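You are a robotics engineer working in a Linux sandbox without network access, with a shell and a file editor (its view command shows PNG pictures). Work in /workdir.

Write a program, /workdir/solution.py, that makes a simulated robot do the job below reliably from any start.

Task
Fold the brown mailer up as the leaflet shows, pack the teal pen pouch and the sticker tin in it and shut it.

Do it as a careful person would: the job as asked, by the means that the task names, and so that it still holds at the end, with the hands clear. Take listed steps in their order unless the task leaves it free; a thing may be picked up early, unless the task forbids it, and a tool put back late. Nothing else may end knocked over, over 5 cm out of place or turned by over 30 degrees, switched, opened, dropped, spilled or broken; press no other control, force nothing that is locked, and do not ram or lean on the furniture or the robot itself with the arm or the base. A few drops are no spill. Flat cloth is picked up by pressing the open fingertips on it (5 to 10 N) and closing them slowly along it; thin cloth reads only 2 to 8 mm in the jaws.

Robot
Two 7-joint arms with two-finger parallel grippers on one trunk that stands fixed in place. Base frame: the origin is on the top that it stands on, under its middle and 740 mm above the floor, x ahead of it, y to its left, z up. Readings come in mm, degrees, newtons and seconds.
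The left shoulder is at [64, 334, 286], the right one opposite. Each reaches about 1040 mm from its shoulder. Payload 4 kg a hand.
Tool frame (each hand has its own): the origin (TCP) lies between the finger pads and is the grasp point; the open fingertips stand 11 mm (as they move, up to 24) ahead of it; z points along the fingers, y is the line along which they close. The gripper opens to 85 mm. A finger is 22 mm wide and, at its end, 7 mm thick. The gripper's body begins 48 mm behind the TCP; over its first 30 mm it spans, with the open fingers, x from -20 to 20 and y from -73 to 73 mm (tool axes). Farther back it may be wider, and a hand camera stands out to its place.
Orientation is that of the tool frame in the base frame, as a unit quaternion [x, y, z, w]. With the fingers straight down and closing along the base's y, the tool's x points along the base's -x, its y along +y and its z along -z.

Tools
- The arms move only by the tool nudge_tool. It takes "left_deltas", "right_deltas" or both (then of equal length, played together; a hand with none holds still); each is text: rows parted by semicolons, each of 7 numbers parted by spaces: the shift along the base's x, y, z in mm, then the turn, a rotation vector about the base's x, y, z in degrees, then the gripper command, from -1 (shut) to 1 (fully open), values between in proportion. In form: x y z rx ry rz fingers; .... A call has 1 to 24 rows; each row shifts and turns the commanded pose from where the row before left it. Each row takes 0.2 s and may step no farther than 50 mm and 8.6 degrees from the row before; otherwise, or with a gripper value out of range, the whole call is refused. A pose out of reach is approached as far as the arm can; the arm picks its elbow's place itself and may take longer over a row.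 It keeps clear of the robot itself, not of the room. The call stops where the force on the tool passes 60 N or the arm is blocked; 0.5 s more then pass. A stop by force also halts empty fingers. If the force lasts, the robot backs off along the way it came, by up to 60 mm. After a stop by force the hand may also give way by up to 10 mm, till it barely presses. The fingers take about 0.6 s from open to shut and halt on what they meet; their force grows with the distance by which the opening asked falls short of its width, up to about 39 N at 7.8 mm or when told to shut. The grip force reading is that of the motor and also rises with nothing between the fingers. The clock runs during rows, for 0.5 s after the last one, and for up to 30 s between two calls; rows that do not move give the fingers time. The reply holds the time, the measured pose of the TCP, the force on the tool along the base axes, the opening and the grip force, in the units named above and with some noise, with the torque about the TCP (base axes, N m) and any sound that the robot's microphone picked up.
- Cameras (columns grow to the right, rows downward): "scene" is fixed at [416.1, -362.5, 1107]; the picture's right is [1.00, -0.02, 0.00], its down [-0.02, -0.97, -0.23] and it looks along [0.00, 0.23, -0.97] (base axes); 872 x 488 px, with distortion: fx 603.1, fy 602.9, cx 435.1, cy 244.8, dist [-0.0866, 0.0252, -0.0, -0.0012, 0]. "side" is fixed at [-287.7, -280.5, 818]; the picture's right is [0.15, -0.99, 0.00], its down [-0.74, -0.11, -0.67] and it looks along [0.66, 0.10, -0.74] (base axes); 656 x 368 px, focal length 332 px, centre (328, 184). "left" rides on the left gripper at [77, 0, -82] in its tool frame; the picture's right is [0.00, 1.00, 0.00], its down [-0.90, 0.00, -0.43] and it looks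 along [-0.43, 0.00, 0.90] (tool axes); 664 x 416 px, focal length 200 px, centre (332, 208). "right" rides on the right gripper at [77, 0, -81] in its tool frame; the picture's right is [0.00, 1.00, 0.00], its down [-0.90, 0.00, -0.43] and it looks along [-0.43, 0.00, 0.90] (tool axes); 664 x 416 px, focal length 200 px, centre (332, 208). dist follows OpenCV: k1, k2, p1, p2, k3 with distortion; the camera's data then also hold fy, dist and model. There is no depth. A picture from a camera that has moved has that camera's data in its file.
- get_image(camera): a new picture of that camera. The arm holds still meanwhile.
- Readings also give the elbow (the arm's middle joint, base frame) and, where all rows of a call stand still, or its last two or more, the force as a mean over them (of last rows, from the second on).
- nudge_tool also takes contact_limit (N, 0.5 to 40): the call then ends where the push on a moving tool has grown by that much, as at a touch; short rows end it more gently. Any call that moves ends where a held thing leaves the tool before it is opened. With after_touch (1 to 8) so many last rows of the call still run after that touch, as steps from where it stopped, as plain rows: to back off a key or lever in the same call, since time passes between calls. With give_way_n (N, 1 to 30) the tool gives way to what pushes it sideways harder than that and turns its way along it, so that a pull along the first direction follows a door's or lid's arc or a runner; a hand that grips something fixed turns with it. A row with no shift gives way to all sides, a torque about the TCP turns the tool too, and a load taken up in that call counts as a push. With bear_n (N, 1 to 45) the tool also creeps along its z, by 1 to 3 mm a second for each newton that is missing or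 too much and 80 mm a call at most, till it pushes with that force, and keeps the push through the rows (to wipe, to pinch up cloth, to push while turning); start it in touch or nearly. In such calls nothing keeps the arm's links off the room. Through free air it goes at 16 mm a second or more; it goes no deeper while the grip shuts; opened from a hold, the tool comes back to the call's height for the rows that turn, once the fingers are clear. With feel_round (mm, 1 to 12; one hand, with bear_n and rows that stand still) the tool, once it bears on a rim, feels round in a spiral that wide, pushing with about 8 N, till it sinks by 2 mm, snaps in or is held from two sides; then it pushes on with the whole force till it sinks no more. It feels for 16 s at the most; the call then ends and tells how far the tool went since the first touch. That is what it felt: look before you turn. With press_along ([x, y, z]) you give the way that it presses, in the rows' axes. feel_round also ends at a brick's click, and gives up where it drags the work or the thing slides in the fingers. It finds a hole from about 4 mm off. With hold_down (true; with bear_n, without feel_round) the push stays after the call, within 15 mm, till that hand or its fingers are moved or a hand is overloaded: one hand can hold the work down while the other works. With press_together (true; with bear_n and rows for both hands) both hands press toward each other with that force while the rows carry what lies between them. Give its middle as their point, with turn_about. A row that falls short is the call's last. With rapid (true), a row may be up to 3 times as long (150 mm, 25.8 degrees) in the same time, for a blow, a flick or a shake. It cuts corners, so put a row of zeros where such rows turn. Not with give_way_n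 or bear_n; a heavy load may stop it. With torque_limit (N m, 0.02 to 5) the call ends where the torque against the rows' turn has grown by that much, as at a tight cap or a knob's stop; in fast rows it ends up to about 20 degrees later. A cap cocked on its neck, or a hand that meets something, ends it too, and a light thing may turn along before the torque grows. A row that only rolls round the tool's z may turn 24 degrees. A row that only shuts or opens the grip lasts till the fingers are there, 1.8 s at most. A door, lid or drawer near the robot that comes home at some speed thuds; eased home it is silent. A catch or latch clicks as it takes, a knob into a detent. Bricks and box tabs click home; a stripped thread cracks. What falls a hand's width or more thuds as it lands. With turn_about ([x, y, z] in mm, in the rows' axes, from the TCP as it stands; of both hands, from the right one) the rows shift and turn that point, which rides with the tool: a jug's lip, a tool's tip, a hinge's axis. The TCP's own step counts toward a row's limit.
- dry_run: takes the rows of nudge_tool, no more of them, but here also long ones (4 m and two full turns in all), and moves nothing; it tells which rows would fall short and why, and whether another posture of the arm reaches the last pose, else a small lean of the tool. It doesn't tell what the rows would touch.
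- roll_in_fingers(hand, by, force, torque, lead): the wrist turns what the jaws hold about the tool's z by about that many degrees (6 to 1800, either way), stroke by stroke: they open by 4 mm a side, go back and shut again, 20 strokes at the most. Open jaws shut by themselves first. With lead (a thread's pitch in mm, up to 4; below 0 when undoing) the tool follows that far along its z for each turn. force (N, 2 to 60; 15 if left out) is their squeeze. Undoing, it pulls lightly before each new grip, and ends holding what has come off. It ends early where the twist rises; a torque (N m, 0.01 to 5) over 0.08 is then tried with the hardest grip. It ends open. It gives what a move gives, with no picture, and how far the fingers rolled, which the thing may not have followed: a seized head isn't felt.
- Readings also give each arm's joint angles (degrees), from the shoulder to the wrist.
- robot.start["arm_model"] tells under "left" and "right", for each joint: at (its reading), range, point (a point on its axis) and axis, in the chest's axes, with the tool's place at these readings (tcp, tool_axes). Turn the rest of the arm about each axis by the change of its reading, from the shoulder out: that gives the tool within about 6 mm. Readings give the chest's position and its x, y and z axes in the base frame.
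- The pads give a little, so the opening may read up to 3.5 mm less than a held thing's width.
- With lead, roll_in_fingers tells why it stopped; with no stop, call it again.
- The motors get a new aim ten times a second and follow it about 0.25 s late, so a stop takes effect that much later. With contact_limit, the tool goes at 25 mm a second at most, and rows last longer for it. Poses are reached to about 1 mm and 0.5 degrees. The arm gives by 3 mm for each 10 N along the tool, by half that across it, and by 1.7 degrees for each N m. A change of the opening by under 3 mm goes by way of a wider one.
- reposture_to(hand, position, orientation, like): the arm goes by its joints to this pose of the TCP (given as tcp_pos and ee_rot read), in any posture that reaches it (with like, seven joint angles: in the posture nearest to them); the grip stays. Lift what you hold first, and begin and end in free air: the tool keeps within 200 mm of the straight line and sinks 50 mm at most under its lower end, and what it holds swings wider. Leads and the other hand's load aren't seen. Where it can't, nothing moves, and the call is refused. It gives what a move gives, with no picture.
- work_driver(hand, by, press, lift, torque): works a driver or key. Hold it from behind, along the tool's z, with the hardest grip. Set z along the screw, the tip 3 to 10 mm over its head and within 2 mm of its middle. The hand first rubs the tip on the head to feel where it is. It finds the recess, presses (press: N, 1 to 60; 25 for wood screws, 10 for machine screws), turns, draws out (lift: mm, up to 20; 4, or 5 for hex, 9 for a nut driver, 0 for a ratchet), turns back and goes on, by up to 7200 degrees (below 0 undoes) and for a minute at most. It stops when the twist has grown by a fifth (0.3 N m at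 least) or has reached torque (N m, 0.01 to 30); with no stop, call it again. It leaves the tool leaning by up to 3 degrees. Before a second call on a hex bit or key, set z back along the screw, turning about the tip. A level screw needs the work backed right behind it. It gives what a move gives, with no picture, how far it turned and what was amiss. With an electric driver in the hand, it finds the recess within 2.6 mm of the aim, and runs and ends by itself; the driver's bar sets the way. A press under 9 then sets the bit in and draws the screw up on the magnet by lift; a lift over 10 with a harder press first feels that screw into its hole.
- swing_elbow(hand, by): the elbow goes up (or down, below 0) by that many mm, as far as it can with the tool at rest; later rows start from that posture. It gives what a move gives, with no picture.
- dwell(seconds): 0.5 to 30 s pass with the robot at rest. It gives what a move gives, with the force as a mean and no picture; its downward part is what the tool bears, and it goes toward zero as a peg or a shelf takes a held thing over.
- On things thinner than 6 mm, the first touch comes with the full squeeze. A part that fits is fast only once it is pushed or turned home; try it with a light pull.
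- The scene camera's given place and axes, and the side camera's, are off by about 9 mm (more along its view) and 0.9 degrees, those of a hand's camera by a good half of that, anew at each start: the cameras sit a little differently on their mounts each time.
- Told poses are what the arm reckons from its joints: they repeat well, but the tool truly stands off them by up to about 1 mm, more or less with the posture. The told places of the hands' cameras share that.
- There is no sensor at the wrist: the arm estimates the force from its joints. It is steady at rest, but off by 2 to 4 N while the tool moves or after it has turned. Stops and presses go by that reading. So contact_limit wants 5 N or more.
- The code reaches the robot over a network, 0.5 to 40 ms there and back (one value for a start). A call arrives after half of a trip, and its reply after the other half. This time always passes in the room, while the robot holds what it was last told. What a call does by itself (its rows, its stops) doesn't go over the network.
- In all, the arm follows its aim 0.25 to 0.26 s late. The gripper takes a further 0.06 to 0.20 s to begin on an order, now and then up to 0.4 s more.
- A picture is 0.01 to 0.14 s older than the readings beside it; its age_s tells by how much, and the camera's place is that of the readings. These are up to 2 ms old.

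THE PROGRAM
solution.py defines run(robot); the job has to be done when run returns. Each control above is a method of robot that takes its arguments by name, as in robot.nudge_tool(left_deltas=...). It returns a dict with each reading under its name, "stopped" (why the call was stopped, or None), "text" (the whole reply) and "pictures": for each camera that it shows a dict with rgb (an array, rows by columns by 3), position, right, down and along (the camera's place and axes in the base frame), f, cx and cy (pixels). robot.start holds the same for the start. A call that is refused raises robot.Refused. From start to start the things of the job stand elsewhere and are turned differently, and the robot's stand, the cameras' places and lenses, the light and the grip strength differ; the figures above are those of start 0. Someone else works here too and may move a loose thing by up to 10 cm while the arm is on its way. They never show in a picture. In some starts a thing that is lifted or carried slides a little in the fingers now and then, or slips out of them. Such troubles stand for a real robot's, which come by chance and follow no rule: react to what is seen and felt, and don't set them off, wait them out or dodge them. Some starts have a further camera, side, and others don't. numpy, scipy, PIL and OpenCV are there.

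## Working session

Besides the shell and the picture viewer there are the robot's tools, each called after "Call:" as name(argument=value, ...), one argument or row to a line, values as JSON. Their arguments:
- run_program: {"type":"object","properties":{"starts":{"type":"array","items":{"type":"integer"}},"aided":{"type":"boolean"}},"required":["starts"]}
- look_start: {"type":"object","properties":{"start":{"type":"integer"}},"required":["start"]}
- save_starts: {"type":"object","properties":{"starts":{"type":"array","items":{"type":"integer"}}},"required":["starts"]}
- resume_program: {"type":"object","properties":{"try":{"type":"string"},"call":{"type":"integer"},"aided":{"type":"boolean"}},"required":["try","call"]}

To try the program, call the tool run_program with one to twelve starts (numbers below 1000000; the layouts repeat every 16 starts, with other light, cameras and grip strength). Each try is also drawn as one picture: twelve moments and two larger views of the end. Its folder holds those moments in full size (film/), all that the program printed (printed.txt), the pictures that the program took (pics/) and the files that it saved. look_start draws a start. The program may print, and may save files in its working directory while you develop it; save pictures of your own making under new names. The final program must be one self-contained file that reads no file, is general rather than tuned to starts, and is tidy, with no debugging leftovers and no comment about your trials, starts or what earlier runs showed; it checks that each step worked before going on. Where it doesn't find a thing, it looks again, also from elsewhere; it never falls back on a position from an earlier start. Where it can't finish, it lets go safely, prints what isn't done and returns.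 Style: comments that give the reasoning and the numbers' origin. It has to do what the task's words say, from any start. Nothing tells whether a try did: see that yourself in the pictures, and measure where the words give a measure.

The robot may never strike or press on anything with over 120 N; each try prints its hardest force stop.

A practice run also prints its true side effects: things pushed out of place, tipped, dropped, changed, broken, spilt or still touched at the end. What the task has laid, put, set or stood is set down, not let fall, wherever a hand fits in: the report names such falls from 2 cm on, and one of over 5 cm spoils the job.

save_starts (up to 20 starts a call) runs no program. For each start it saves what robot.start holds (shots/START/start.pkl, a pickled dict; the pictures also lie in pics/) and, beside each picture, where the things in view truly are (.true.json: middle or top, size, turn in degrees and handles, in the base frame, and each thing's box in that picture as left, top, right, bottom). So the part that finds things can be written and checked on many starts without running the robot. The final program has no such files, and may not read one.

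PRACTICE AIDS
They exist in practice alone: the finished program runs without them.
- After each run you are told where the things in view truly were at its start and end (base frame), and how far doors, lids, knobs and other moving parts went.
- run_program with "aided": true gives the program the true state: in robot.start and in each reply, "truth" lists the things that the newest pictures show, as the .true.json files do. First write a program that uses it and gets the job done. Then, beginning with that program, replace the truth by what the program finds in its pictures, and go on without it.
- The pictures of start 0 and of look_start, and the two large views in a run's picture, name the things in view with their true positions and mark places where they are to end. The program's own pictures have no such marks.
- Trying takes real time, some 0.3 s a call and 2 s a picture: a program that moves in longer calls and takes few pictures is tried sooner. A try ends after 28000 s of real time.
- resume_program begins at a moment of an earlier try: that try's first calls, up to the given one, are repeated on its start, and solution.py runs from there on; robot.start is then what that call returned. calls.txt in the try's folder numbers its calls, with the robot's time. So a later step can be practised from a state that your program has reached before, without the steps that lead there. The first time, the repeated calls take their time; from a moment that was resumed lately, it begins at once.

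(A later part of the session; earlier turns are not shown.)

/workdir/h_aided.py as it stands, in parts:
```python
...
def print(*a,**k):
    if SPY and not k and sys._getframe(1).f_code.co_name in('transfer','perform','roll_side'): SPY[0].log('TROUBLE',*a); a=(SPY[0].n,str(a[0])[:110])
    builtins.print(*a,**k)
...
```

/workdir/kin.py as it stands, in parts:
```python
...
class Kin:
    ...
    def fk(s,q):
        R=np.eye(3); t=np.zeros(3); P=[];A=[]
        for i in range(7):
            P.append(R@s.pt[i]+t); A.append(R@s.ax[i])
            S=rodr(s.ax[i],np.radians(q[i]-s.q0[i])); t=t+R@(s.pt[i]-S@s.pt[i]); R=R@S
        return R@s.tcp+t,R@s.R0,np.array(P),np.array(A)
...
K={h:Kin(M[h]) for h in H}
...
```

```bash
cd /workdir && cat src/70_job.py
```

```text
# ---------------------------------------------------------------------------- the job

# Places where the box may be worked: in reach of both arms, with its lid towards the robot.
PLACES = grid(np.arange(180, 561, 12), np.arange(-300, 301, 20), np.arange(40, 141, 10))
SLIDE_COST = 0.25  # what moving the box counts against a strained arm (see `squeeze`)
TRIES = 5
SURE, FAINT = 0.35, 0.22  # scores of `locate`; look-alikes in the room stay below about 0.2
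OVERVIEWS = [{side: tip(x, side * y, 380, cam=0) for side in SIDES} for x, y in ((380, 260), (420, 90))]


def apart(a, b):
    """How far two places are from each other; a degree moves a box's corner by about 2 mm."""
    return norm((a - b)[..., :2]) + 2 * abs(wrap((a - b)[..., 2]))


def box_holds(folds):
    """Ways to take hold of the box to slide it, each {side: (pose before, pose holding)}."""
    if folds["front"] > 70:
        grips = [tip(u, -WALL_V, 35, cam=cam, tilt=tilt)
                 for u in (-30, 30) for cam in (0, 180) for tilt in (-20, 0, 20)]
        return [{side: (grip.jaws(34), grip)} for side in SIDES for grip in grips]

    def clamp(spot, out, facing, lean):
        """Shut fingers that press 2.5 mm (5 N) into the edge at `spot`, leaning along it."""
        R = rot(out, lean) @ tool_axes(-Z, facing * out)
        return tuple(Pose(spot + (PAD + gap) * out + (abs(lean) / 20 - 1) * Z, R, 0).drawn(tip_length(0))
                     for gap in (7, -2.5))

    # The flat blank offers nothing to pinch, so two hands clamp it between opposite edges.
    edges = [(vec(u, v, 0), vec(-u, v, 0)) for u, v in ((EAR_END, -80), (EAR_END, 80), (SIDE_END, 0))]
    edges += [(vec(s * u, back, 0), vec(s * u, front, 0))
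              for s in SIDES for u, back, front in ((45, 286, -RIM_V), (195, 52.7, -52.7))]
    lying = box_edges(folds)[:, 2] < 4
    edges = [pair for pair in edges if all(lying[norm(EDGE_POINT - spot).argmin()] for spot in pair)]
    return [{side: clamp(a, unit(a - b), facing_a, lean_a), -side: clamp(b, unit(b - a), facing_b, lean_b)}
            for a, b in edges for side in SIDES
            for facing_a, facing_b, lean_a, lean_b in grid(SIDES, SIDES, (-20, 0, 20), (-20, 0, 20))
            if norm(a - b) > 200 or facing_a == facing_b == 1]  # no camera fits between near hands


def grasps(thing, shifts, leans):
    """Grasps across a thing, in its own frame. The fingers cover its upper half."""
    return [tip(0, shift, thing.height / 2 + 2 * abs(sin(lean)), lean=lean, w=thing.width).jaws(0)
            for shift, lean in grid(shifts, leans)]


Transfer = namedtuple("Transfer", "cost side grasp source target")


class Job:
    """Knows where everything is and lends the stages its hands and eyes."""

    def __init__(self, robot):
        self.robot, self.arms = robot, Arms(robot)
        self.mounts, self.colours = Mounts(), {}
        self.room = self.place = None
        self.folds, self.locked = dict(FLAT), set()
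        self.things, self.packed = {}, []
        self.todo = list(STAGES)
        self.rehearsals, self.costs = {}, {}

    # ------------------------------------------------------------------------ looking

    def robot_balls(self):
        return np.vstack([TRUNK, *map(self.arms.balls, SIDES)])

    def views_of(self, pictures, robot_balls):
        views = [View(camera, pictures[camera], robot_balls, self.colours.get(camera))
                 for camera in CAMERAS]
        self.colours = {view.camera: view.table_colour for view in views}
        self.mounts.apply(views)
        return views

    def look(self):
        pictures = {camera: self.robot.get_image(camera=camera)["pictures"][camera] for camera in CAMERAS}
        return self.views_of(pictures, self.robot_balls())

    def survey(self):
        """Look over the table from high up; the start's pictures fill in what the arms hide."""
        at_start = self.robot_balls()
        self.arms.unfold(OVERVIEWS[0])
        views = self.look() + self.views_of(self.robot.start["pictures"], at_start)
        if self.take_stock(views) < SURE:
            self.arms.move({side: [pose] for side, pose in OVERVIEWS[1].items()})
            if self.take_stock(views + self.look()) < FAINT:
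                raise Trouble("the mailer, the pouch and the tin are not all to be seen")

    def take_stock(self, views):
        """Find everything. Returns the worst score."""
        self.mounts = Mounts()
        self.mounts.apply(views)
        place, worst = find_blank(views)
        self.mounts.aim_scene(views, place)
        self.place, _ = fit_box(views, place, FLAT, (), self.mounts, (8, 6, 4, 3, 2, 1.4, 1, 1))
        self.room = Room(views)
        for thing in (POUCH, TIN):
            self.things[thing], score = thing.find(views, self.free_table)
            worst = min(worst, score)
        return worst

    def free_table(self, points):
        return (self.room.on_table(points) > 0) & (self.room.gap(points + 10 * Z) > 35)

    def measure(self, unsure=(), guesses=({},), reach=120):
        """Update the box's place and creases from new pictures; the best of `guesses` counts."""
        place, folds, share = track_box(self.look(), self.place, [{**self.folds, **g} for g in guesses],
                                        sum(map(side_creases, self.locked), []), unsure, reach)
        if share < 0.45:
            raise Trouble("the box does not look as it should")
        self.place, self.folds = place, folds

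    def ground(self, place):
        """The height at which a thing lies at this place: on the table, or in the box."""
        inside = (abs(local(place, self.place)[:2]) < (EAR_U, WALL_V)).all()
        return inside * (2 * HALF_CARD + sum(thing.height for thing in self.packed))

    def spot(self, thing):
        """Look for a thing near where it should be. Returns whether it is seen."""
        views, place = self.look(), self.things[thing]
        for reach in (130, 40):  # twice, since it may lie at another height than was thought
            place, score = thing.find(views, self.free_table, place[:2], reach, self.ground(place))
        if score > 0.3:
            self.things[thing] = place
        return score > 0.3

    def search(self, thing):
        """Look for a thing all over the table, from high up."""
        views = []
        for overview in OVERVIEWS:
            self.go(overview)
            views += self.look()
        place, score = thing.find(views, self.free_table)
        if score < FAINT:
            raise Trouble(f"the {thing.name} is nowhere to be seen")
        self.things[thing] = place

    # ------------------------------------------------------------------------ getting about

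    def clutter(self, but=None):
        """Balls that cover the box and the things on the table."""
        edges = placed(box_edges(self.folds)[::2], self.place)
        balls = [np.c_[edges, np.full(len(edges), 4)]]
        for thing, place in self.things.items():
            if thing is not but:
                balls.append(np.c_[placed(thing.balls()[:, :3], place), thing.balls()[:, 3]])
        return np.vstack(balls)

    def travel(self, side, goal, held=None, grasp=None):
        """Take a hand through free air to a pose in the base frame."""
        def go_to(pose):
            _, way = self.room.route(side, self.arms.aim[side], pose, others, load)
            self.arms.move({side: way})

        self.arms.sync(side)
        others, load = np.vstack([self.clutter(held), self.arms.balls(-side)]), None
        if held:
            load = np.c_[(held.balls()[:, :3] - grasp.p) @ grasp.R, held.balls()[:, 3]]
        elif self.arms.twisted(side):
            spot = self.roomy_spot(side, 390, self.arms.balls(-side), 200)
            go_to(spot)
            self.arms.untwist(side, spot)
        go_to(goal)
        self.arms.raise_elbow(side)

    def roomy_spot(self, side, height, balls, wanted):
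        """An easy pose near by, at which an arm is `wanted` clear of these balls if it can be."""
        def cost(pose):
            (centres, radii), arm = hand_shape(pose), arm_balls(side, pose)
            return (self.room.strain(side, centres, radii)
                    + 3 * squeeze(least_gap(arm[:, :3], arm[:, 3], balls), wanted)
                    + norm(centres - hand_shape(self.arms.aim[side])[0]).max() / 1000)

        return min((tip(*SHOULDER[side][:2] + far * vec(cos(a), sin(a)), height, cam=a, w=40)
                    for far, a in grid((340, 420), side * np.arange(-45, 121, 15))), key=cost)

    def make_way(self, side, poses, wanted):
        """Move an arm aside unless it is `wanted` clear of the other one at all these poses."""
        needed, arm = np.vstack([arm_balls(-side, pose) for pose in poses]), self.arms.balls(side)
        if least_gap(arm[:, :3], arm[:, 3], needed) < wanted:
            self.travel(side, self.roomy_spot(side, 260, needed, 60))

    def go(self, goals):
        """Take one or both hands to poses in the base frame, the one with the easier way first."""
        def effort(side):
            others = np.vstack([self.clutter(), self.arms.balls(-side)])
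            return self.room.route(side, self.arms.aim[side], goals[side], others)[0]

        order = list(goals)
        if len(order) == 2:
            cost, first = min((effort(side), side) for side in SIDES)
            order = first, -first
            self.make_way(-first, [goals[first]], 5 if cost < 10 else np.inf)  # free ways cost 1 to 5
        for side in order:
            self.travel(side, goals[side])

    # ------------------------------------------------------------------------ for the stages

    def reach(self, poses, guesses=({},)):
        self.go({side: pose.at(self.place) for side, pose in poses.items()})
        self.confirm(guesses)

    def confirm(self, guesses=({},)):
        """Look at the box again, since it may have been moved while the hands were under way."""
        before = self.place
        self.measure(guesses=guesses)
        if apart(self.place, before) > 20:
            raise Trouble("the box is not where it was")

    def move(self, paths, step=40, turn=8):
        self.arms.move({side: [pose.at(self.place) for pose in poses] for side, poses in paths.items()},
                       step, turn)

    def press(self, side, pose, depth):
        """Come down on `pose` and aim `depth` below it; the arm presses with about 3 N a mm."""
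        height = max(12, self.arms.aim[side].p[2] - pose.p[2])
        self.move({side: [pose.raised(height), pose.raised(12)]})
        self.move({side: [pose.raised(-depth)]}, step=4)

    def pinch(self, poses, opening):
        self.move({side: [pose.jaws(opening)] for side, pose in poses.items()})
        self.move({side: [pose.jaws(0)] for side, pose in poses.items()})
        if not all(map(self.pinches, poses)):
            raise Trouble("the fingers missed the card")

    def pinches(self, side):
        """Whether the fingers are shut on card: one layer reads 3 mm, a rolled side 10."""
        return 1.2 < self.arms.read(side, "width") < 13

    def let_go(self, sides, distance=70):
        self.arms.sync(*sides)
        opened = {side: self.arms.aim[side].jaws(min(85, self.arms.pose(side).w + 24)) for side in sides}
        self.arms.move({side: [pose] for side, pose in opened.items()})
        self.arms.move({side: [pose.drawn(distance)] for side, pose in opened.items()})

    def wait(self, seconds):
        self.arms.wait(seconds)

    def listen(self):
        """The number of clicks heard since the last time."""
        clicks, self.arms.clicks = self.arms.clicks, 0
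        return clicks

    def overhangs(self, pose):
        return self.room.on_table(pose.at(self.place).p) < -30

    def expect(self, folds):
        self.folds.update(folds)

    # ------------------------------------------------------------------------ pouch and tin

    def best_transfer(self, thing, start, options, targets, penalty=0):
        """The easiest way to take a thing to one of the targets by one of the grasps `options`."""
        sources = start + grid([0], [0], np.arange(0, 360, thing.symmetry))
        clutter = self.clutter(thing)
        clutter = clutter[clutter[:, 2] > 5]
        found = []
        for grasp in options:
            centres, radii = hand_shape(grasp.jaws(thing.width + 20))
            crowding = squeeze(least_gap(placed(centres, sources), radii, clutter), 15) if len(clutter) else 0
            awkward = (1 + grasp.R[2, 2]) + abs(grasp.p[1]) / 200
            for side in SIDES:
                across = max(0, -side * sources[0, 1]) / 1500
                take = self.room.strain(side, placed(centres, sources), radii) + crowding + across
                put = self.room.strain_at(side, grasp.raised(self.ground(targets[0])), targets) + penalty
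                found.append(Transfer(take.min() + put.min() + awkward, side, grasp,
                                      sources[take.argmin()], targets[put.argmin()]))
        return min(found, key=lambda transfer: transfer.cost)

    def pick(self, thing, side, grasp, source):
        opened = grasp.jaws(thing.width + 20)
        self.travel(side, opened.raised(70).at(source))
        seen = self.spot(thing)
        place = thing.turned_like(self.things[thing], source)
        if not seen or apart(place, source) > 25:
            raise Trouble("it is not where it was")
        self.arms.move({side: [opened.raised(70).at(place), opened.at(place)]}, step=20)
        if self.arms.pose(side).p[2] > grasp.p[2] + 3.5:
            raise Trouble("a finger came down on it")
        self.arms.move({side: [grasp.at(place)]})
        self.arms.move({side: [grasp.raised(15).at(place)]}, step=8)
        if abs(self.arms.read(side, "width") - thing.width) > 5:
            raise Trouble("it does not sit well in the fingers")

    def put(self, thing, side, grasp, target):
        """Over the box the hand keeps to the front, away from the lid, until it is nearly in.
        It opens 4 mm short of the bare floor: any deeper, its knuckles wedge between the walls."""
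        boxed = self.ground(target) > 0
        low = max(self.ground(target), 7.5) if boxed else 0
        aside = boxed * 25 * rot(Z, self.place[2])[:, 1]
        self.things[thing] = target
        self.travel(side, grasp.raised(85 if boxed else 15).at(target - aside), thing, grasp)
        if not self.arms.holds(side):
            raise Trouble("it slipped out of the fingers")
        down = [grasp.raised(low - 0.5).at(target)]
        if boxed:
            self.confirm()
            down[:0] = grasp.raised(66).at(target - 0.6 * aside), grasp.raised(40).at(target)
        self.arms.move({side: down}, step=8)
        opened = grasp.jaws(thing.width + 5)
        self.arms.move({side: [opened.raised(low).at(target)]})
        self.arms.move({side: [opened.raised(70).at(target), opened.raised(90).at(target - aside)]},
                       step=15)

    def transfer(self, thing, how):
        """One attempt to move a thing; a look afterwards tells where it really is."""
        _, side, grasp, source, target = how
        above = [grasp.jaws(70).raised(70).at(place) for place in np.linspace(source, target, 5)]
        self.make_way(-side, above + [grasp.at(source), grasp.at(target)], 25)
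        try:
            self.pick(thing, side, grasp, source)
            self.put(thing, side, grasp, target)
        except Trouble as trouble:
            print(f"{thing.name}: {trouble}")
            if self.arms.holds(side):
                self.put(thing, side, grasp, source)
            else:
                self.let_go([side])
        if not self.spot(thing):
            self.search(thing)

    def best_parking(self, thing, keep_clear):
        """Like `best_transfer`, to a handy spot on the table that is clear of these balls."""
        spots = grid(np.arange(150, 700, 35), np.arange(-750, 751, 35), np.arange(0, 360, 30))
        spots = spots[self.room.on_table(spots) > 50]
        others = np.vstack([keep_clear, self.clutter(thing)])
        centres, radius = placed(thing.balls()[:, :3], spots), thing.width / 2
        gap = np.min([(norm(centres[..., :2] - ball[:2]) - ball[3]).min(-1) for ball in others], 0)
        handy = np.min([self.room.strain_at(side, tip(0, 0, 8, cam=cam, w=70), spots)
                        for side in SIDES for cam in (90, -90)], 0)
        penalty = (3 * squeeze(gap - radius - 10, 30) + squeeze(self.room.gap(centres).min(-1) - radius, 40)
                   + squeeze(self.room.on_table(centres).min(-1) - radius, 40) + 2 * handy
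                   + norm((spots - self.things[thing])[:, :2]) / 1000)
        best = np.argsort(penalty)[:600]
        room = (thing.length - thing.width) * 0.42
        options = grasps(thing, np.unique([-room, 0, room]), range(-45, 31, 15))
        return self.best_transfer(thing, self.things[thing], options, spots[best], penalty[best])

    def drag(self, thing, target):
        """Draw a thing that has fallen into the box to its place under the fingertips, since
        there is no room to grip it beside a wall."""
        top, spread = self.ground(target) + thing.height, 0.6 * (thing.length - thing.width)
        touches = [tip(0, 0, top, cam=0, tilt=tilt, w=spread) for tilt in (-20, 0, 20)]
        _, side, touch, source, _ = self.best_transfer(thing, self.things[thing], touches, target[None])
        target = thing.turned_like(target, source)
        self.make_way(-side, [touch.at(source), touch.at(target)], 25)
        self.travel(side, touch.raised(70).at(source))
        self.arms.move({side: [touch.raised(-3).at(source)]}, step=5)
        self.arms.move({side: [touch.raised(-3).at(target)]}, step=3, turn=3)
        self.arms.move({side: [touch.raised(10).at(target), touch.jaws(70).raised(80).at(target)]})
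        self.spot(thing)

    def pack(self, thing, turns):
        """Set a thing down in the middle of the box, by way of a handier spot if that helps. It
        lies well if it leaves 10 mm along the walls for the wings and the tuck flap."""
        options = grasps(thing, [0], thing.leans)
        for _ in range(2 * TRIES):
            start = self.things[thing]
            rim = local(placed(thing.outline(0, 0), start), self.place)
            if (abs(rim[:, :2]) < (78, 45)).all():
                break
            targets = vec(*placed([2 * Y], self.place)[0, :2], self.place[2]) + grid([0], [0], turns)
            if self.ground(start):
                self.drag(thing, targets[0])
            else:
                how = self.best_transfer(thing, start, options, targets)
                if how.cost > 0.7:
                    first = self.best_parking(thing, np.zeros((0, 4)))
                    if self.best_transfer(thing, first.target, options, targets).cost < how.cost - 0.3:
                        how = first
                self.transfer(thing, how)
            self.measure()
        if self.ground(self.things[thing]):
            self.packed.append(thing)
            del self.things[thing]

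    # ------------------------------------------------------------------------ the box's place

    def rehearse(self):
        """Run each stage dry, from the creases that are folded whichever hand has led before."""
        folds = FLAT
        for stage in STAGES:
            for side in stage.sides:
                self.rehearsals[stage, side] = Rehearsal(stage, side, folds)
                self.costs[stage, side] = self.rehearsals[stage, side].cost(self.room, PLACES)
            folds = {name: min(self.rehearsals[stage, side].folds[name] for side in stage.sides)
                     for name in NAMES}

    def plan(self):
        """The leading hand and the place for each stage still to do, with the least strain and
        the least sliding in all. The box's present place is the last candidate."""
        costs = [np.array([np.r_[self.costs[stage, side],
                                 self.rehearsals[stage, side].cost(self.room, self.place[None])]
                           for side in stage.sides]) for stage in self.todo]
        # Only places that are among the best for some run of stages are worth comparing.
        sums = np.cumsum([0 * costs[0][0]] + [cost.min(0) for cost in costs], 0)
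        worthy = np.unique([np.r_[np.argsort(sums[last] - sums[first])[:30], len(PLACES)]
                            for last in range(len(sums)) for first in range(last)])
        places = np.vstack([PLACES, self.place])[worthy]
        distance = apart(places[:, None], places)
        choices, ahead = [], 0
        for stage, cost in zip(self.todo[::-1], costs[::-1]):
            slide = 1e6 if stage is STAGES[-1] else SLIDE_COST  # a half shut box offers no hold
            per_mm = 1 / 800 if stage is STAGES[0] else 1 / 2000  # and the flat blank a poor one
            total = slide * (distance > 0) + per_mm * distance + cost[:, worthy].min(0) + ahead
            choices.insert(0, total.argmin(1))
            ahead = total.min(1)
        plan, here = [], -1
        for stage, cost, choice in zip(self.todo, costs, choices):
            here = choice[here]
            plan.append((stage, stage.sides[cost[:, worthy[here]].argmin()], places[here]))
        return plan

    def best_hold(self, path):
        """The hold that takes the box farthest along a path with the least strain, and how far.
        Holds beside or behind the trunk are avoided: the way there is narrow."""
        found, progress = [], np.linspace(0, 1, len(path))
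        for hold in box_holds(self.folds):
            holding = {side: pose for side, (_, pose) in hold.items()}
            cost = sum(np.max([self.room.strain_at(side, pose.raised(z), path) for z in (0, 80)], 0)
                       + squeeze(placed([pose.p], path)[:, 0, 0], 200)
                       for side, pose in holding.items())
            if len(hold) == 2:
                cost += crossing(holding, path)
            worth = progress + 0.3 * (progress == 1) - np.maximum.accumulate(cost)
            worth[progress < 0.3] = -np.inf
            found.append((worth.max(), hold, path[:worth.argmax() + 1]))
        return max(found, key=lambda option: option[0])[1:]

    def slide(self, goal):
        """Slide the box to a place, taking a new hold whenever the last one runs out of room."""
        for _ in range(6):
            if apart(self.place, goal) < 8:
                return
            card = thinned(box_edges(self.folds))
            hold, path = self.best_hold(self.room.slide_path(card, self.place, goal))
            ready, holding = ({side: poses[k] for side, poses in hold.items()} for k in (0, 1))
            for idle in set(SIDES) - set(hold):
                self.make_way(idle, [ready[-idle].at(place) for place in (path[0], *path[::-3])], 25)
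            self.reach({side: pose.raised(70) for side, pose in ready.items()})
            self.move({side: [pose.raised(70), pose.raised(10), pose] for side, pose in ready.items()})
            self.move({side: [pose] for side, pose in holding.items()}, step=3)
            self.arms.move({side: [pose.at(place) for place in path[1:]]
                            for side, pose in holding.items()})
            self.place = path[-1]
            self.move({side: [pose] for side, pose in ready.items()}, step=5)
            self.move({side: [pose.raised(90)] for side, pose in ready.items()})
            self.measure()
        raise Trouble("the box does not slide to its place")

    def prepare(self):
        """Clear the room that the work will take and slide the box to the next stage's place.
        Returns the hand that leads in that stage."""
        plan = self.plan()
        _, side, goal = plan[0]
        if self.folds["floor"] > 8:  # tipped up, the box offers no hold
            goal = self.place
        card = thinned(box_edges(self.folds))
        swept = [np.c_[placed(card, place), np.full(len(card), 30)]
                 for place in self.room.slide_path(card, self.place, goal)[1::3] if apart(self.place, goal) >= 8]
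        for stage, lead, place in plan:
            balls = self.rehearsals[stage, lead].footprint()
            swept.append(np.c_[placed(balls[:, :3], place), balls[:, 3]])
        swept = np.unique(np.round(np.vstack(swept) / (8, 8, 1000, 8)) * 8, axis=0)
        for _ in range(2 * TRIES):
            in_way = [thing for thing, place in self.things.items()
                      if least_gap(placed(thing.balls()[:, :3], place), thing.width / 2, swept) < 8]
            if not in_way:
                self.slide(goal)
                return side
            self.transfer(in_way[0], self.best_parking(in_way[0], swept))
        raise Trouble("there is no room for the work")

    def recover(self, stage, overview):
        """Let go, step back and see what state the box is in and where the things are."""
        self.let_go(SIDES)
        self.go(overview)
        tips = (0, 20, 42) if stage.work is raise_back_wall and not self.locked else ()
        guesses = [{}] + [{"floor": angle, "back": angle} for angle in tips]
        if stage.work in (raise_back_wall, fold_other_side):
            guesses += [{**guess, **state} for guess in guesses
                        for side in set(SIDES) - self.locked for state in side_states(side)]
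        self.measure(stage.creases, guesses, 160)
        views = self.look()
        for thing in self.things:
            place, score = thing.find(views, self.free_table)
            if score > SURE:
                self.things[thing] = place

    def perform(self, stage):
        shaken = False
        for attempt in range(TRIES):
            try:
                if shaken:
                    self.recover(stage, OVERVIEWS[1 - attempt % 2])
                    shaken = False
                if not stage.done(self, stage):
                    stage.work(self, self.prepare())
                    self.measure(stage.creases)
                if stage.done(self, stage):
                    return
            except (Trouble, self.robot.Refused) as trouble:
                print(f"{stage.name}: {trouble}")
                shaken = True
        raise Trouble(f"could not {stage.name}")

    def work(self):
        self.survey()
        self.rehearse()
        while self.todo:
            self.perform(self.todo[0])
            self.todo.pop(0)


def run(robot):
    job = Job(robot)
    try:
        job.work()
    except (Trouble, robot.Refused) as trouble:
        print(f"Stopped: {trouble}. Not done: {', '.join(stage.name for stage in job.todo)}.")
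        with suppress(Trouble, robot.Refused):
            job.let_go(SIDES)
```

```bash
cd /workdir && ls runs | tail -20; cat h_aided.py h_resume.py x.py y.py x2.py; cat lo lg; cat kin.py
```

```text
052_start212
052_start215
052_start216
052_start217
052_start218
052_start219
052_start220
052_start222
053_start218
054_start212
054_start222
054_start305
054_start306
054_start309
054_start310
054_start313
054_start317
054_start318
054_start319
055_start305


import sys,pickle,time,traceback
sys.path.insert(0,'/workdir')
np.set_printoptions(precision=1,suppress=True,linewidth=190)
TN={'front':'front wall','back':'back wall','lid':'lid','tuck':'tuck flap'}
for s_,n_ in ((1,'right'),(-1,'left')):
    for a_,b_ in {'front ear':'front ear','back ear':'back ear','wing':'lid wing','outer':'outer wall','top':'wall top','inner':'inner wall'}.items(): TN[a_,s_]=n_+' '+b_
REF={'back wall':(0,56.6),'front wall':(0,-56.6),'left outer wall':(-98.3,0),'right outer wall':(98.3,0)}
def short(n): return n if isinstance(n,str) else ''.join(w[0] for w in n[0].split())+'+-'[n[1]<0]
def true_place(T):
    t=T['brown mailer']
    A=np.array([(0,0)]+[REF[k] for k in REF if k in T])@[1,1j]; B=np.array([t['centre'][:2]]+[T[k]['pivot'][:2] for k in REF if k in T])@[1,1j]
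    r=((B-B.mean())*np.conj(A-A.mean())).sum()+3300*np.exp(1j*np.radians(t['yaw'])); r/=abs(r); c=B.mean()-r*A.mean(); return np.array([c.real,c.imag,np.degrees(np.angle(r))])
class Spy:
    "logs calls and collects truth"
    def __init__(s,robot): s.r=robot; s.start=robot.start; s.Refused=robot.Refused; s.T={}; s.n=0; s.f=open('log.txt','w'); s.g=open('joints.txt','w'); s.job=None; s.pics={}; SPY.append(s)
    def __getattr__(s,name):
        def call(**kw):
            r=getattr(s.r,name)(**kw); s.n+=1
            if name=='get_image':
                for t in r.get('truth',[]): s.T[t['name'].replace('brown mailer ','')]=t
                p=dict(r['pictures'][kw['camera']]); p['rgb']=cv2.imencode('.png',p['rgb'],[cv2.IMWRITE_PNG_COMPRESSION,1])[1]; s.pics[kw['camera']]=p
            else:
                fr=[f for f in traceback.extract_stack()[:-1] if f.name not in('move','send','work','run','call','wait')and 'solution' in f.filename]
                line='%d %.0fs %s'%(s.n,r['clock'],'>'.join(f.name for f in fr[-2:])+(' '+name if name!='nudge_tool' else ''))
                pl=s.job.place if s.job.place is not None else np.zeros(3)
                for sd,h in ARM.items():
                    R=Rotation.from_quat(r[h+'_ee_rot']).as_matrix(); p=np.array(r[h+'_tcp_pos'])+R[:,2]*tip_length(min(85,r[h+'_width']))
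                    line+=' %s%s[%.0f %.0f %.0f] F[%.0f %.0f %.0f] w%.0f'%(h[0],'*' if h+'_deltas' in kw else '',*local(p,pl),*(np.array(r[h+'_wrist_force'])@rot(Z,pl[2])),r[h+'_width'])
                print(s.n,fr[-1].name if fr else '-',*[x for h in ARM.values() for k in ('tcp_pos','ee_rot','elbow','joint angles') for x in r[h+'_'+k]],file=s.g,flush=True)
                for k,v in r.items():
                    if v and not(k in('text','clock','truth','pictures') or k.startswith(('left_','right_','chest')) or 'joints allow' in k or 'so far' in k): line+=' | %s: %s'%(k[:40],str(v)[:110])
                s.log(line)
            return r
        return call
    def log(s,*a): print(*a,file=s.f,flush=True)
class Dev(Job):
    looks=0
    def look(self):
        self.robot.T={}; views=Job.look(self); self.looks+=1
        rec=dict(pictures=dict(self.robot.pics),reply={k:v for k,v in self.arms.reply.items() if k not in('pictures','truth')},T=self.robot.T,place=self.place,folds=dict(self.folds),errors=self.mounts.errors,colours=self.colours,n=self.robot.n,
                 by='>'.join(f.name for f in traceback.extract_stack()[-4:-1]),stage=self.todo[0].name if self.todo else 'end')
        pickle.dump(rec,open('look%02d.pkl'%self.looks,'wb')); return views
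    def measure(self,*a,**k):
        before=self.place
        try: Job.measure(self,*a,**k)
        finally:
            T=self.robot.T; tf={k:T[n]['now'] for k,n in TN.items() if n in T}; last=getattr(self,'last',FLAT); self.last={**last,**tf}; t=T.get('brown mailer')
            self.robot.log('LOOK',self.looks,self.place.round().astype(int),'moved %.0f'%apart(self.place,before),*(['err',self.place-true_place(T)]+['tilt',t['tilt'],t['centre'][2]]*(t['tilt']>0 or t['centre'][2]>2) if t else []),
              ' '.join('%s=%.0f(%.0f)'%(short(k),tf[k],self.folds[k]) for k in tf if abs(tf[k]-last[k])>2.5 or abs(tf[k]-self.folds[k])>8) if T else ' '.join('%s=(%.0f)'%(short(k),self.folds[k]) for k in (a[0] if a else ())))
    def sight(self,thing,how):
        place=self.things[thing]; got=how(self,thing); t=self.robot.T.get({POUCH:'teal pen pouch',TIN:'sticker tin'}[thing]); p=self.things[thing]
        if not got or norm((p-place)[:2])>8 or t and (t['tilt']>2 or norm(p[:2]-t['centre'][:2])>6): self.robot.log('SIGHT',self.looks,thing.name,got,'expected',place,'seen',p,'true',t and (t['centre'],t['yaw'],t['tilt']))
        return got
    def spot(self,thing): return self.sight(thing,Job.spot)
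    def search(self,thing): return self.sight(thing,Job.search)
    def take_stock(self,views):
        s=Job.take_stock(self,views); self.robot.log('STOCK %.2f'%s,self.place,*self.things.values()); return s
    def prepare(self):
        st=self.todo[0]; self.robot.log('=====',st.name); self.tries=getattr(self,'tries',[])+[st.name]
        if self.tries.count(st.name)>3: raise SystemError('third try')
        pickle.dump((self.robot.n,{k:v for k,v in vars(self).items() if k in('colours','place','folds')},vars(self.room),vars(self.mounts),{t.name:p for t,p in self.things.items()},[t.name for t in self.packed],len(self.todo)),open('state%03d.pkl'%self.robot.n,'wb'))
        return Job.prepare(self)
    def plan(self):
        p=Job.plan(self); self.robot.log('PLAN',' '.join('%+d'%s+(str(q.astype(int)) if i==0 or apart(q,p[i-1][2])>0 else '') for i,(_,s,q) in enumerate(p))); return p
    def transfer(self,thing,h):
        self.robot.log('TRANSFER',thing.name[-5:],'%.1f'%h.cost,h.side,'y%.0f lean%.0f'%(h.grasp.p[1],atan2(h.grasp.R[1,2],-h.grasp.R[2,2])),h.source.astype(int),h.target.astype(int)); Job.transfer(self,thing,h)
import builtins
SPY=[]
def print(*a,**k):
    if SPY and not k and sys._getframe(1).f_code.co_name in('transfer','perform','roll_side'): SPY[0].log('TROUBLE',*a); a=(SPY[0].n,str(a[0])[:110])
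    builtins.print(*a,**k)
def run(robot):
    spy=Spy(robot); job=spy.job=Dev(spy)
    try: job.work(); print('DONE',job.arms.reply['clock'])
    except Exception as e: print('FAIL',job.todo[0].name,spy.n,repr(e)); spy.log(traceback.format_exc())


import glob,os
def restore(robot,run,call):
    "a Dev job in the state of an earlier try"
    spy=Spy(robot); spy.n=call; job=spy.job=Dev(spy); d='/workdir/runs/'+run
    f=[f for f in sorted(glob.glob(d+'/state*.pkl')) if int(f[-7:-4])<=call][-1]
    n,vs,room,mounts,things,packed,left=pickle.load(open(f,'rb'))
    vars(job).update(vs); job.room=Room.__new__(Room); vars(job.room).update(room); vars(job.mounts).update(mounts)
    by={t.name:t for t in (POUCH,TIN)}; job.things={by[k]:v for k,v in things.items()}; job.packed=[by[k] for k in packed]; job.todo=STAGES[len(STAGES)-left:]
    job.locked={s for s in SIDES if job.folds['inner',s]==90}
    for s in SIDES:
        if job.arms.read(s,'width')<13: job.arms.aim[s]=job.arms.aim[s].jaws(0)
    return job
def show(job,*names,cams=('scene',),save=None,tag='',adopt=False):
    "print true creases"
    spy=job.robot; spy.T={}
    for c in cams:
        r=spy.get_image(camera=c)
        if save is not None: cv2.imwrite('x%s_%s.png'%(save,c),r['pictures'][c]['rgb'][...,::-1])
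    T=spy.T
    if adopt:
        job.place=true_place(T); job.folds.update({k:T[n]['now'] for k,n in TN.items() if n in T})
    print(spy.n,tag,' '.join('%s=%s'%(short(k),'%.0f'%T[TN[k]]['now'] if TN[k] in T else '?') for k in names),open('log.txt').read().strip().split('\n')[-1].split(' ',3)[-1][:150])
def verbose(job,names,cams):
    "print the true creases after every move"
    move=job.move
    def m(*a,**k): move(*a,**k); show(job,*names,cams=cams)
    job.move=m
def at(robot,RUN,CALL):
    job=restore(robot,RUN,CALL)
    import pickle
    L=[pickle.load(open(f,'rb')) for f in sorted(glob.glob('/workdir/runs/%s/look*.pkl'%RUN))]
    job.place=[l for l in L if l['n']>CALL][0]['place']
    return job

def run(robot):
    job=restore(robot,RUN,CALL); job.rehearse()
    ex=job.expect
    def e(f):
        ex(f)
        if 'back' in f: show(job,'back','lid',cams=CAMERAS)
    job.expect=e
    try:
        while job.todo and len(job.todo)>LEFT: job.perform(job.todo[0]); job.todo.pop(0)
        print('DONE')
    except Exception as e: print('FAIL',job.todo[0].name,repr(e)); job.robot.log(traceback.format_exc())
RUN,CALL,LEFT="052_start218",108,0

def run(robot):
    job=at(robot,"054_start305",203); s=1
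    def fork(z, w, tilt=0, out=0): return tip(s * (100 + out), -5, z, lean=8, tilt=s * tilt, w=w, point=(0, -s * w / 2))
    def rep(t):
        a=job.arms; print(t,a.read(s,'joint angles').astype(int),a.read(s,'elbow').astype(int),upright_elbow(s,a.pose(s).drawn(HAND).p).astype(int))
    for p in [(125,46,15,110),(48,46,20,110),(49,46,27,84),(50,46,35,58),(46,46,35,30),(46,46,35)]:
        try: job.move({s:[fork(*p)]},step=10)
        except Trouble as e: print(str(e)[:80]); rep(p); break
        rep(p)
    for by in (20,):
        r=job.robot.swing_elbow(hand='left',by=by); job.arms.note(r); rep(by); print(r['stopped'],[ (k,v) for k,v in r.items() if 'elbow' in k])
#!/bin/bash
# lo RUN START: compact overview (only looks with news)
python3 - "$@" <<'P'
import sys,glob,re
for st in sys.argv[2:]:
    f=glob.glob('/workdir/runs/*%s_start%s/log.txt'%(sys.argv[1],st))[0]; n=0; out='#### %s'%st
    for l in open(f):
        l=l.rstrip()
        m=re.match(r'(\d+) \d+s (\S*)',l)
        if m:
            n=m[1]
            if '|' in l: out+=' {%s %s}'%(n,l.split('|',1)[1].replace('stopped: stopped in','').replace('heard:','').strip()[:60])
        elif l.startswith('====='): out+='\n%s %s:'%(n,l[6:].replace('fold the ',''))
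        elif l.startswith('LOOK'):
            m=re.match(r'LOOK (\d+) \[(.*?)\] moved (\d+) (?:err \[(.*?)\])?(.*)',l+' '); e=[float(x) for x in (m[4] or '0').split()]
            if m[5].strip() or int(m[3])>4 or max(map(abs,e))>2: out+=' L%s%s%s %s;'%(m[1],' mv'+m[3] if int(m[3])>4 else '',' ERR%s'%e if max(map(abs,e))>2 else '',m[5].strip())
        elif l.startswith(('TROUBLE','SIGHT','TRANSFER')): out+='\n    '+re.sub(r'\s+',' ',l).replace('.0','').replace('. ',' ')[:170]
    print(out)
P
#!/bin/bash
# lg RUN START [pattern|a,b] : overview or call range
f=$(ls -d /workdir/runs/*$1_start$2)/log.txt
if [ -z "$3" ]; then grep -E "^[A-Z=]|\|" $f | cut -c1-${W:-200}; else awk -v a=$3 -v b=$4 '$1+0>0{n=$1+0} n>=a&&n<=b' $f | cut -c1-${W:-230}; fi
from lib import *
def rodr(a,t):
    K=np.array([[0,-a[2],a[1]],[a[2],0,-a[0]],[-a[1],a[0],0]]); return np.eye(3)+np.sin(t)*K+(1-np.cos(t))*K@K
class Kin:
    def __init__(s,m,chest=V(0,0,285.8)):
        s.q0=V(*m['at']); s.lim=np.array(m['range']); s.pt=np.array(m['point'])+chest; s.ax=np.array([unit(a) for a in m['axis']])
        s.tcp=V(*m['tcp'])+chest; s.R0=Rot.from_matrix(np.array(m['tool_axes']).T).as_matrix()
    def fk(s,q):
        R=np.eye(3); t=np.zeros(3); P=[];A=[]
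        for i in range(7):
            P.append(R@s.pt[i]+t); A.append(R@s.ax[i])
            S=rodr(s.ax[i],np.radians(q[i]-s.q0[i])); t=t+R@(s.pt[i]-S@s.pt[i]); R=R@S
        return R@s.tcp+t,R@s.R0,np.array(P),np.array(A)
    def ik(s,p,R,q,it=60,gain=0.3):
        q=np.array(q,float); mid=s.lim.mean(1); half=np.ptp(s.lim,axis=1)/2
        for k in range(it):
            t,S,P,A=s.fk(q)
            e=np.r_[(p-t)/300,Rot.from_matrix(R@S.T).as_rotvec()]
            J=np.r_[np.cross(A,t-P).T/300,A.T]
            Ji=J.T@np.linalg.inv(J@J.T+1e-3*np.eye(6))
            g=-((q-mid)/half)**7*gain*(k<it-4)
            d=Ji@e+g-Ji@(J@g); d*=min(1,0.3/max(1e-9,abs(d).max()))
            q=np.clip(q+np.degrees(d),s.lim[:,0],s.lim[:,1])
        t,S,P,A=s.fk(q)
        err=np.linalg.norm(p-t)+np.degrees(Rot.from_matrix(R@S.T).magnitude())
        return q,err
    def margin(s,q): return np.minimum(q-s.lim[:,0],s.lim[:,1]-q).min()
    def seed(s,h,p):
        a=np.degrees(np.arctan2(*(p-s.pt[0])[1::-1])); return V(-a if h=='left' else a,20,0,90,0,70,0)
    def best(s,h,p,R):
        out=[]
        for q7 in (-120,0,120):
            q=s.seed(h,p); q[6]=q7; q,e=s.ik(p,R,q); out.append((s.margin(q)-100*(e>1),tuple(q)))
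        m,q=max(out); return V(*q),m
M=pickle.load(open('/workdir/shots/0/start.pkl','rb'))['arm_model']
K={h:Kin(M[h]) for h in H}
def goto(b,h,p,R):
    q,m=K[h].best(h,p,R)
    try: b.repo(h,p,R,q)
    except b.robot.Refused as e: print('REFUSED',h,p,q,m,e); return None
    return m
```

```bash
cd /workdir && cat data.py fake.py smoke.py film.py ed.py fk
```

```text
import pickle,glob,json,numpy as np,cv2,viz
np.set_printoptions(precision=1,suppress=True,linewidth=190)
def survey(i): return pickle.load(open(sorted(glob.glob(f'/workdir/runs/0[23]*_start{i}/survey.pkl'))[-1],'rb'))
def truth(i):
    T={}
    for f in glob.glob(f'/workdir/shots/{i%16}/pics/*.true.json'):
        for t in json.load(open(f))['things']: T[t['name']]=t
    return {k:np.array([*T[n]['centre'][:2],T[n]['yaw']]) for k,n in dict(box='brown mailer',pouch='teal pen pouch',tin='sticker tin',leaflet='mailer leaflet').items() if n in T}
import sol,types
def arms_of(r): return sol.Arms(types.SimpleNamespace(start=r))
def views_of(i):
    S=survey(i); out=[]; col={}
    for r in S[::-1]:
        a=arms_of(r); balls=np.vstack([sol.TRUNK,a.balls(1),a.balls(-1)])
        for c,p in r['pictures'].items():
            if c=='side': continue
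            v=sol.View(c,p,balls,col.get(c)); col[c]=v.table_colour; v.rgb=p['rgb']; out.append(v)
    return out
def classes(v):
    im=v.rgb//3
    for f,c in (('table',(200,200,0)),('card',(200,100,0)),('floor',(120,0,0)),('paper',(255,255,255)),('teal',(0,255,255))): im[getattr(v,f)()]=c
    m=v.free<0.5; im[m]=v.rgb[m]//2+np.uint8([0,0,100]); return im
def overlay(v,place,folds,k=2):
    o=sol.Outline(v,place,folds); m,q=o.match(1.5); im=cv2.resize(v.rgb,None,fx=k,fy=k,interpolation=cv2.INTER_CUBIC)
    for p,g in zip(o.pixels,q): cv2.circle(im,tuple(np.int32(((p+.5)*k-.5)*16)),20,(0,255,0) if g>.4 else (255,0,0),-1,cv2.LINE_AA,4)
    return im
REF={'back wall':(0,56.6),'front wall':(0,-56.6),'left outer wall':(-98.3,0),'right outer wall':(98.3,0)}
def fine_truth(things,flat=False):
    T={t['name'].replace('brown mailer ',''):t for t in things}; t=T['brown mailer']; ref=dict(REF)
    if flat: ref.update({'left wall top':(-161.3,0),'right wall top':(161.3,0),'left inner wall':(-168.1,0),'right inner wall':(168.1,0),'lid':(0,119.5),'tuck flap':(0,228.3)})
    A=np.array([(0,0)]+[ref[k] for k in ref if k in T])@[1,1j]; B=np.array([t['centre'][:2]]+[T[k]['pivot'][:2] for k in ref if k in T])@[1,1j]
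    r=((B-B.mean())*np.conj(A-A.mean())).sum()+3300*np.exp(1j*np.radians(t['yaw'])); r/=abs(r); c=B.mean()-r*A.mean(); return np.array([c.real,c.imag,np.degrees(np.angle(r))])
def start_truth(i): return fine_truth([t for f in glob.glob(f'/workdir/shots/{i%16}/pics/*.true.json') for t in json.load(open(f))['things']],True)
def load_look(run,start,k):
    d=glob.glob(f'/workdir/runs/*{run}_start{start}')[0]; L=pickle.load(open(f'{d}/look{k:02d}.pkl','rb')); a=arms_of(L['reply']); balls=np.vstack([sol.TRUNK,a.balls(1),a.balls(-1)]); V=[]
    for i,c in enumerate(sol.CAMERAS):
        p=dict(L['pictures'][c]); p['rgb']=cv2.imdecode(p['rgb'],1); v=sol.View(c,p,balls,L['colours'].get(c)); v.rgb=p['rgb']; v.error=L['errors'].reshape(-1,6)[i]; V.append(v)
    L['views']=V; L['arms']=a; return L
def true_state(L):
    import solution as S
    T=L['T']; f={k:T[n]['now'] for k,n in S.TN.items() if n in T}
    return (S.true_place(T) if 'brown mailer' in T else None),f,T.get('brown mailer',{}).get('tilt')
def n_looks(run,start): return len(glob.glob(f'/workdir/runs/*{run}_start{start}/look*.pkl'))
def short(n): return n if isinstance(n,str) else ''.join(w[0] for w in n[0].split())+'+-'[n[1]<0]
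def fresh_views(run,st,k=1,col=None):
    d=glob.glob(f'/workdir/runs/*{run}_start{st}')[0]; L=pickle.load(open(f'{d}/look{k:02d}.pkl','rb')); a=arms_of(L['reply']); balls=np.vstack([sol.TRUNK,a.balls(1),a.balls(-1)]); V=[]
    for c in sol.CAMERAS:
        p=dict(L['pictures'][c]); p['rgb']=cv2.imdecode(p['rgb'],1); v=sol.View(c,p,balls,col and col[c]); v.rgb=p['rgb']; V.append(v)
    return V
"kinematic fake robot: checks the logic of the planner offline"
from data import *
from sol import *
import sol,time,sys
def parts(room,sd,pose):
    log=[]; sq=sol.squeeze; sol.squeeze=lambda m,w:(log.append((m,sq(m,w))),sq(m,w))[1]; room.strain(sd,*hand_shape(pose)); sol.squeeze=sq
    return ' '.join('%s%.0f'%(n,m) for n,(m,c) in zip('near far bend straight roll trunk other gap elbow'.split(),log) if c>.2)
class Fake:
    Refused=KeyError; least=3
    def __init__(s):
        s.P={sd:tip(380,sd*260,390,cam=0,w=85) for sd in SIDES}; s.t=0; s.job=None; s.start=s.reply(); s.worst={}; s.why={}
    def reply(s):
        r=dict(stopped=None,clock=s.t,heard='click')
        for sd,h in ARM.items():
            p=s.P[sd]; r.update({h+'_tcp_pos':p.p,h+'_ee_rot':Rotation.from_matrix(p.R).as_quat(),h+'_width':max(p.w,s.least),h+'_elbow':upright_elbow(sd,p.drawn(HAND).p),h+'_wrist_force':0*Z,h+'_joint angles':np.zeros(7)})
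        return r
    def dwell(s,seconds): s.t+=seconds; return s.reply()
    def nudge_tool(s,**kw):
        import traceback; who='>'.join([f.name for f in traceback.extract_stack()[:-1] if f.name not in('move','send','work','go','<module>')][-3:])
        rows={sd:[list(map(float,l.split())) for l in kw[h+'_deltas'].split(';')] for sd,h in ARM.items() if h+'_deltas' in kw}
        for rr in zip(*rows.values()):
            for sd,r in zip(rows,rr):
                r=np.array(r); assert norm(r[:3])<=50 and norm(r[3:6])<=8.6; p=s.P[sd]; s.P[sd]=Pose(p.p+r[:3],rot(r[3:6],norm(r[3:6]))@p.R,(r[6]+1)*42.5)
                st=s.job.room.strain(sd,*hand_shape(s.P[sd]))
                if st>max(.7,s.worst.get('strain '+who,0)): s.worst['strain '+who]=round(st,1); s.why['strain '+who]=(sd,s.P[sd].p.astype(int).tolist(),parts(s.job.room,sd,s.P[sd]))
            a,b=(arm_balls(sd,s.P[sd]) for sd in SIDES); g=least_gap(a[:,:3],a[:,3],b); s.t+=.2
            if g<0: s.worst['gap '+who]=min(round(g),s.worst.get('gap '+who,0))
        s.t+=.5; return s.reply()
class J(Job):
    def survey(s): pass
    def measure(s,unsure=(),guesses=({},),reach=0): s.folds.update(guesses[0])
    def spot(s,thing): return True
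    def look(s): pass
    def listen(s): return 2
    def transfer(s,thing,h):
        print('  T',thing.name[-5:],'%.1f'%h.cost,h.side,'y%.0f lean%.0f'%(h.grasp.p[1],atan2(h.grasp.R[1,2],-h.grasp.R[2,2])),h.source.astype(int),h.target.astype(int),end=''); s.robot.least=thing.width; Job.transfer(s,thing,h); s.robot.least=3
    def best_hold(s,path): hold,path=Job.best_hold(s,path); print('  S',len(s.todo),*['%+d%s>%s'%(k,*[v[1].at(p).p[:2].astype(int) for p in path[[0,-1]]]) for k,v in hold.items() if len(hold)>1],path[-1].astype(int),end=''); return hold,path
R=pickle.load(open('rooms2.pkl','rb'))
for i in map(int,sys.argv[1:]):
    t=time.time(); f=Fake(); j=f.job=J(f); T=truth(i); j.room=R[i][0]; j.place=T['box']; j.things={POUCH:T['pouch'],TIN:T['tin']}; print('==',i,end='')
    try: j.work()
    except Trouble as e: print('TROUBLE',e)
    print('\n   %.0fs sim, %.0fs cpu'%(f.t,time.time()-t),{k:(float(v),*f.why.get(k,())) for k,v in f.worst.items() if not -4<v<0})
"replays saved pictures through the Job's seeing code"
from data import *
import solution as S,types,os
os.chdir('/tmp')
def robot(run,st,k):
    L=load_look(run,st,k); pics={c:{**L['pictures'][c],'rgb':v.rgb} for c,v in zip(S.CAMERAS,L['views'])}; rep={**L['reply'],'pictures':pics,'stopped':None,'arm_model':{h:{'axis':[[0,0,-1]]} for h in('left','right')}}
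    f=lambda **k:rep
    return L,types.SimpleNamespace(start=rep,Refused=KeyError,get_image=f,nudge_tool=f,reposture_to=f,swing_elbow=f,dwell=f)
L,r=robot('036',12,1); spy=S.Spy(r); j=spy.job=S.Dev(spy); j.survey(); print(j.place,*j.things.values())
j.search(S.TIN); j.recover(S.STAGES[4],S.OVERVIEWS[0]); print(j.place,*j.things.values(),{short(k):round(v) for k,v in j.folds.items() if abs(v)>4})
L,spy.r=robot('036',12,39); j.place=L['place']; j.folds=L['folds']; j.arms.reply=L['reply']
for t in (S.POUCH,S.TIN):
    j.things[t]=j.place+[50,50,0]; print(j.spot(t),j.things[t]-j.place); j.pack(t,(90,)); print(j.packed[-1].name)
"film.py RUN START look... : crops of the three cameras around the box"
from data import *
from sol import *
import sys
rows=[]
for a in sys.argv[2:]:
    st,k=map(int,a.split(':')); L=load_look(sys.argv[1],st,k); row=[]
    for v in L['views']:
        if v.camera=='scene': c=v.project(vec(*L['place'][:2],35)); row.append(cv2.resize(cv2.getRectSubPix(v.rgb,(290,250),tuple(c)),(348,300)))
        else: row.append(cv2.resize(v.rgb,(479,300)))
    rows.append(np.hstack(row))
cv2.imwrite('v/a.png',np.vstack(rows)[...,::-1])
import glob
def sub(a,b,n=1):
    hits=[f for f in sorted(glob.glob('/workdir/src/*.py')) if a in open(f).read()]
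    c=sum(open(f).read().count(a) for f in hits)
    assert c==n or (n==0 and c),(c,a[:70])
    for f in hits: s=open(f).read(); open(f,'w').write(s.replace(a,b))
def redef(name,new,cls=None):
    "replace (or delete) a top-level def/class, or a method of cls"
    import ast
    for f in sorted(glob.glob('/workdir/src/*.py')):
        s=open(f).read(); body=ast.parse(s).body
        if cls: body=[m for c in body if getattr(c,'name',0)==cls for m in c.body]
        for n in body:
            if getattr(n,'name',0)==name:
                L=s.split('\n'); a=min([n.lineno]+[d.lineno for d in n.decorator_list])-1; b=n.end_lineno
                if not new.strip(): b+=1 if cls else 2
                open(f,'w').write('\n'.join(L[:a]+(new.strip('\n').split('\n') if new.strip() else [])+L[b:])); return
    raise KeyError(name)
#!/bin/bash
# fk A B : offline planner on two lists of layouts
(python3 fake.py $1 > /tmp/f1 & python3 fake.py $2 > /tmp/f2; wait; cat /tmp/f1 /tmp/f2 | sed 's/  */ /g; s/\[ /[/g; s/ T [a-z ]* \([0-9.]*\)[^]]*][^]]*]/ T\1/g; s/[+-]1\[[^]]*]>\[[^]]*] //g' | tr -d '\n' | sed 's/==/\n/g'); echo
```

```bash
cd /workdir && cat runs/055_start305/joints.txt | cut -d' ' -f1-19; cat > e.py <<'E'
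from kin import *
import numpy as np
np.set_printoptions(precision=1,suppress=True,linewidth=190)
from scipy.spatial.transform import Slerp
rows=[l.split() for l in open('runs/055_start305/joints.txt')]
D=np.array([[float(x) for x in r[2:19]] for r in rows])
k=K['left']; print(k.lim.tolist())
def step(q,p,R,W=np.ones(7)):
    for _ in range(4):
        t,S,P,A=k.fk(q); e=np.r_[(p-t)/300,Rot.from_matrix(R@S.T).as_rotvec()]; J=np.r_[np.cross(A,t-P).T/300,A.T]
        q=q+np.degrees(W*(J.T@np.linalg.solve(J*W@J.T+1e-6*np.eye(6),e)))
    return q
for a,b in zip(D,D[1:]):
    q=a[10:]; t0,S0,_,_=k.fk(q); t1,S1,_,_=k.fk(b[10:]); sl=Slerp([0,1],Rot.from_matrix([S0,S1]))
    for f in np.linspace(0,1,20): q=step(q,t0+f*(t1-t0),sl(f).as_matrix())
    print('true',b[10:],b[7:10],'\npred',q,k.fk(q)[2][3])
E
python3 e.py
```

```text
204 - 372.0 131.0 151.8 0.989 -0.015 -0.071 0.128 229.0 325.0 670.9 3.8 23.9 -19.7 113.4 -12.1 46.9 -11.8
205 - 371.7 133.3 75.2 0.983 -0.013 -0.071 0.17 297.1 343.9 632.9 -1.9 34.6 -22.8 119.8 -16.3 31.1 -1.7
206 - 370.8 110.4 77.5 0.97 -0.009 -0.075 0.229 313.0 374.2 619.1 -8.6 38.0 -29.9 120.5 -21.5 28.4 4.3
207 - 370.1 93.7 81.1 0.968 -0.011 -0.071 0.239 314.9 371.0 617.9 -7.7 38.2 -31.3 120.5 -22.8 27.1 4.0
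208 - 370.2 93.6 81.4 0.968 -0.011 -0.071 0.239 293.8 306.0 635.0 7.3 34.2 -9.9 121.0 -44.6 34.4 25.0
[[-175.0, 175.0], [-126.0, 126.0], [-175.0, 175.0], [2.0, 145.0], [-175.0, 175.0], [-117.0, 117.0], [-175.0, 175.0]]
true [ -1.9  34.6 -22.8 119.8 -16.3  31.1  -1.7] [297.1 343.9 632.9] 
pred [ -2.   34.6 -22.9 119.8 -16.2  31.1  -1.8] [296.7 344.  633.5]
true [ -8.6  38.  -29.9 120.5 -21.5  28.4   4.3] [313.  374.2 619.1] 
pred [ -8.6  38.  -29.9 120.5 -21.4  28.4   4.2] [312.8 374.6 619.3]
true [ -7.7  38.2 -31.3 120.5 -22.8  27.1   4. ] [314.9 371.  617.9] 
pred [ -7.7  38.2 -31.3 120.5 -22.8  27.1   4. ] [314.5 370.8 618.5]
true [  7.3  34.2  -9.9 121.  -44.6  34.4  25. ] [293.8 306.  635. ] 
pred [ -7.8  38.2 -31.3 120.4 -22.8  27.1   4. ] [314.7 371.1 618.3]
```

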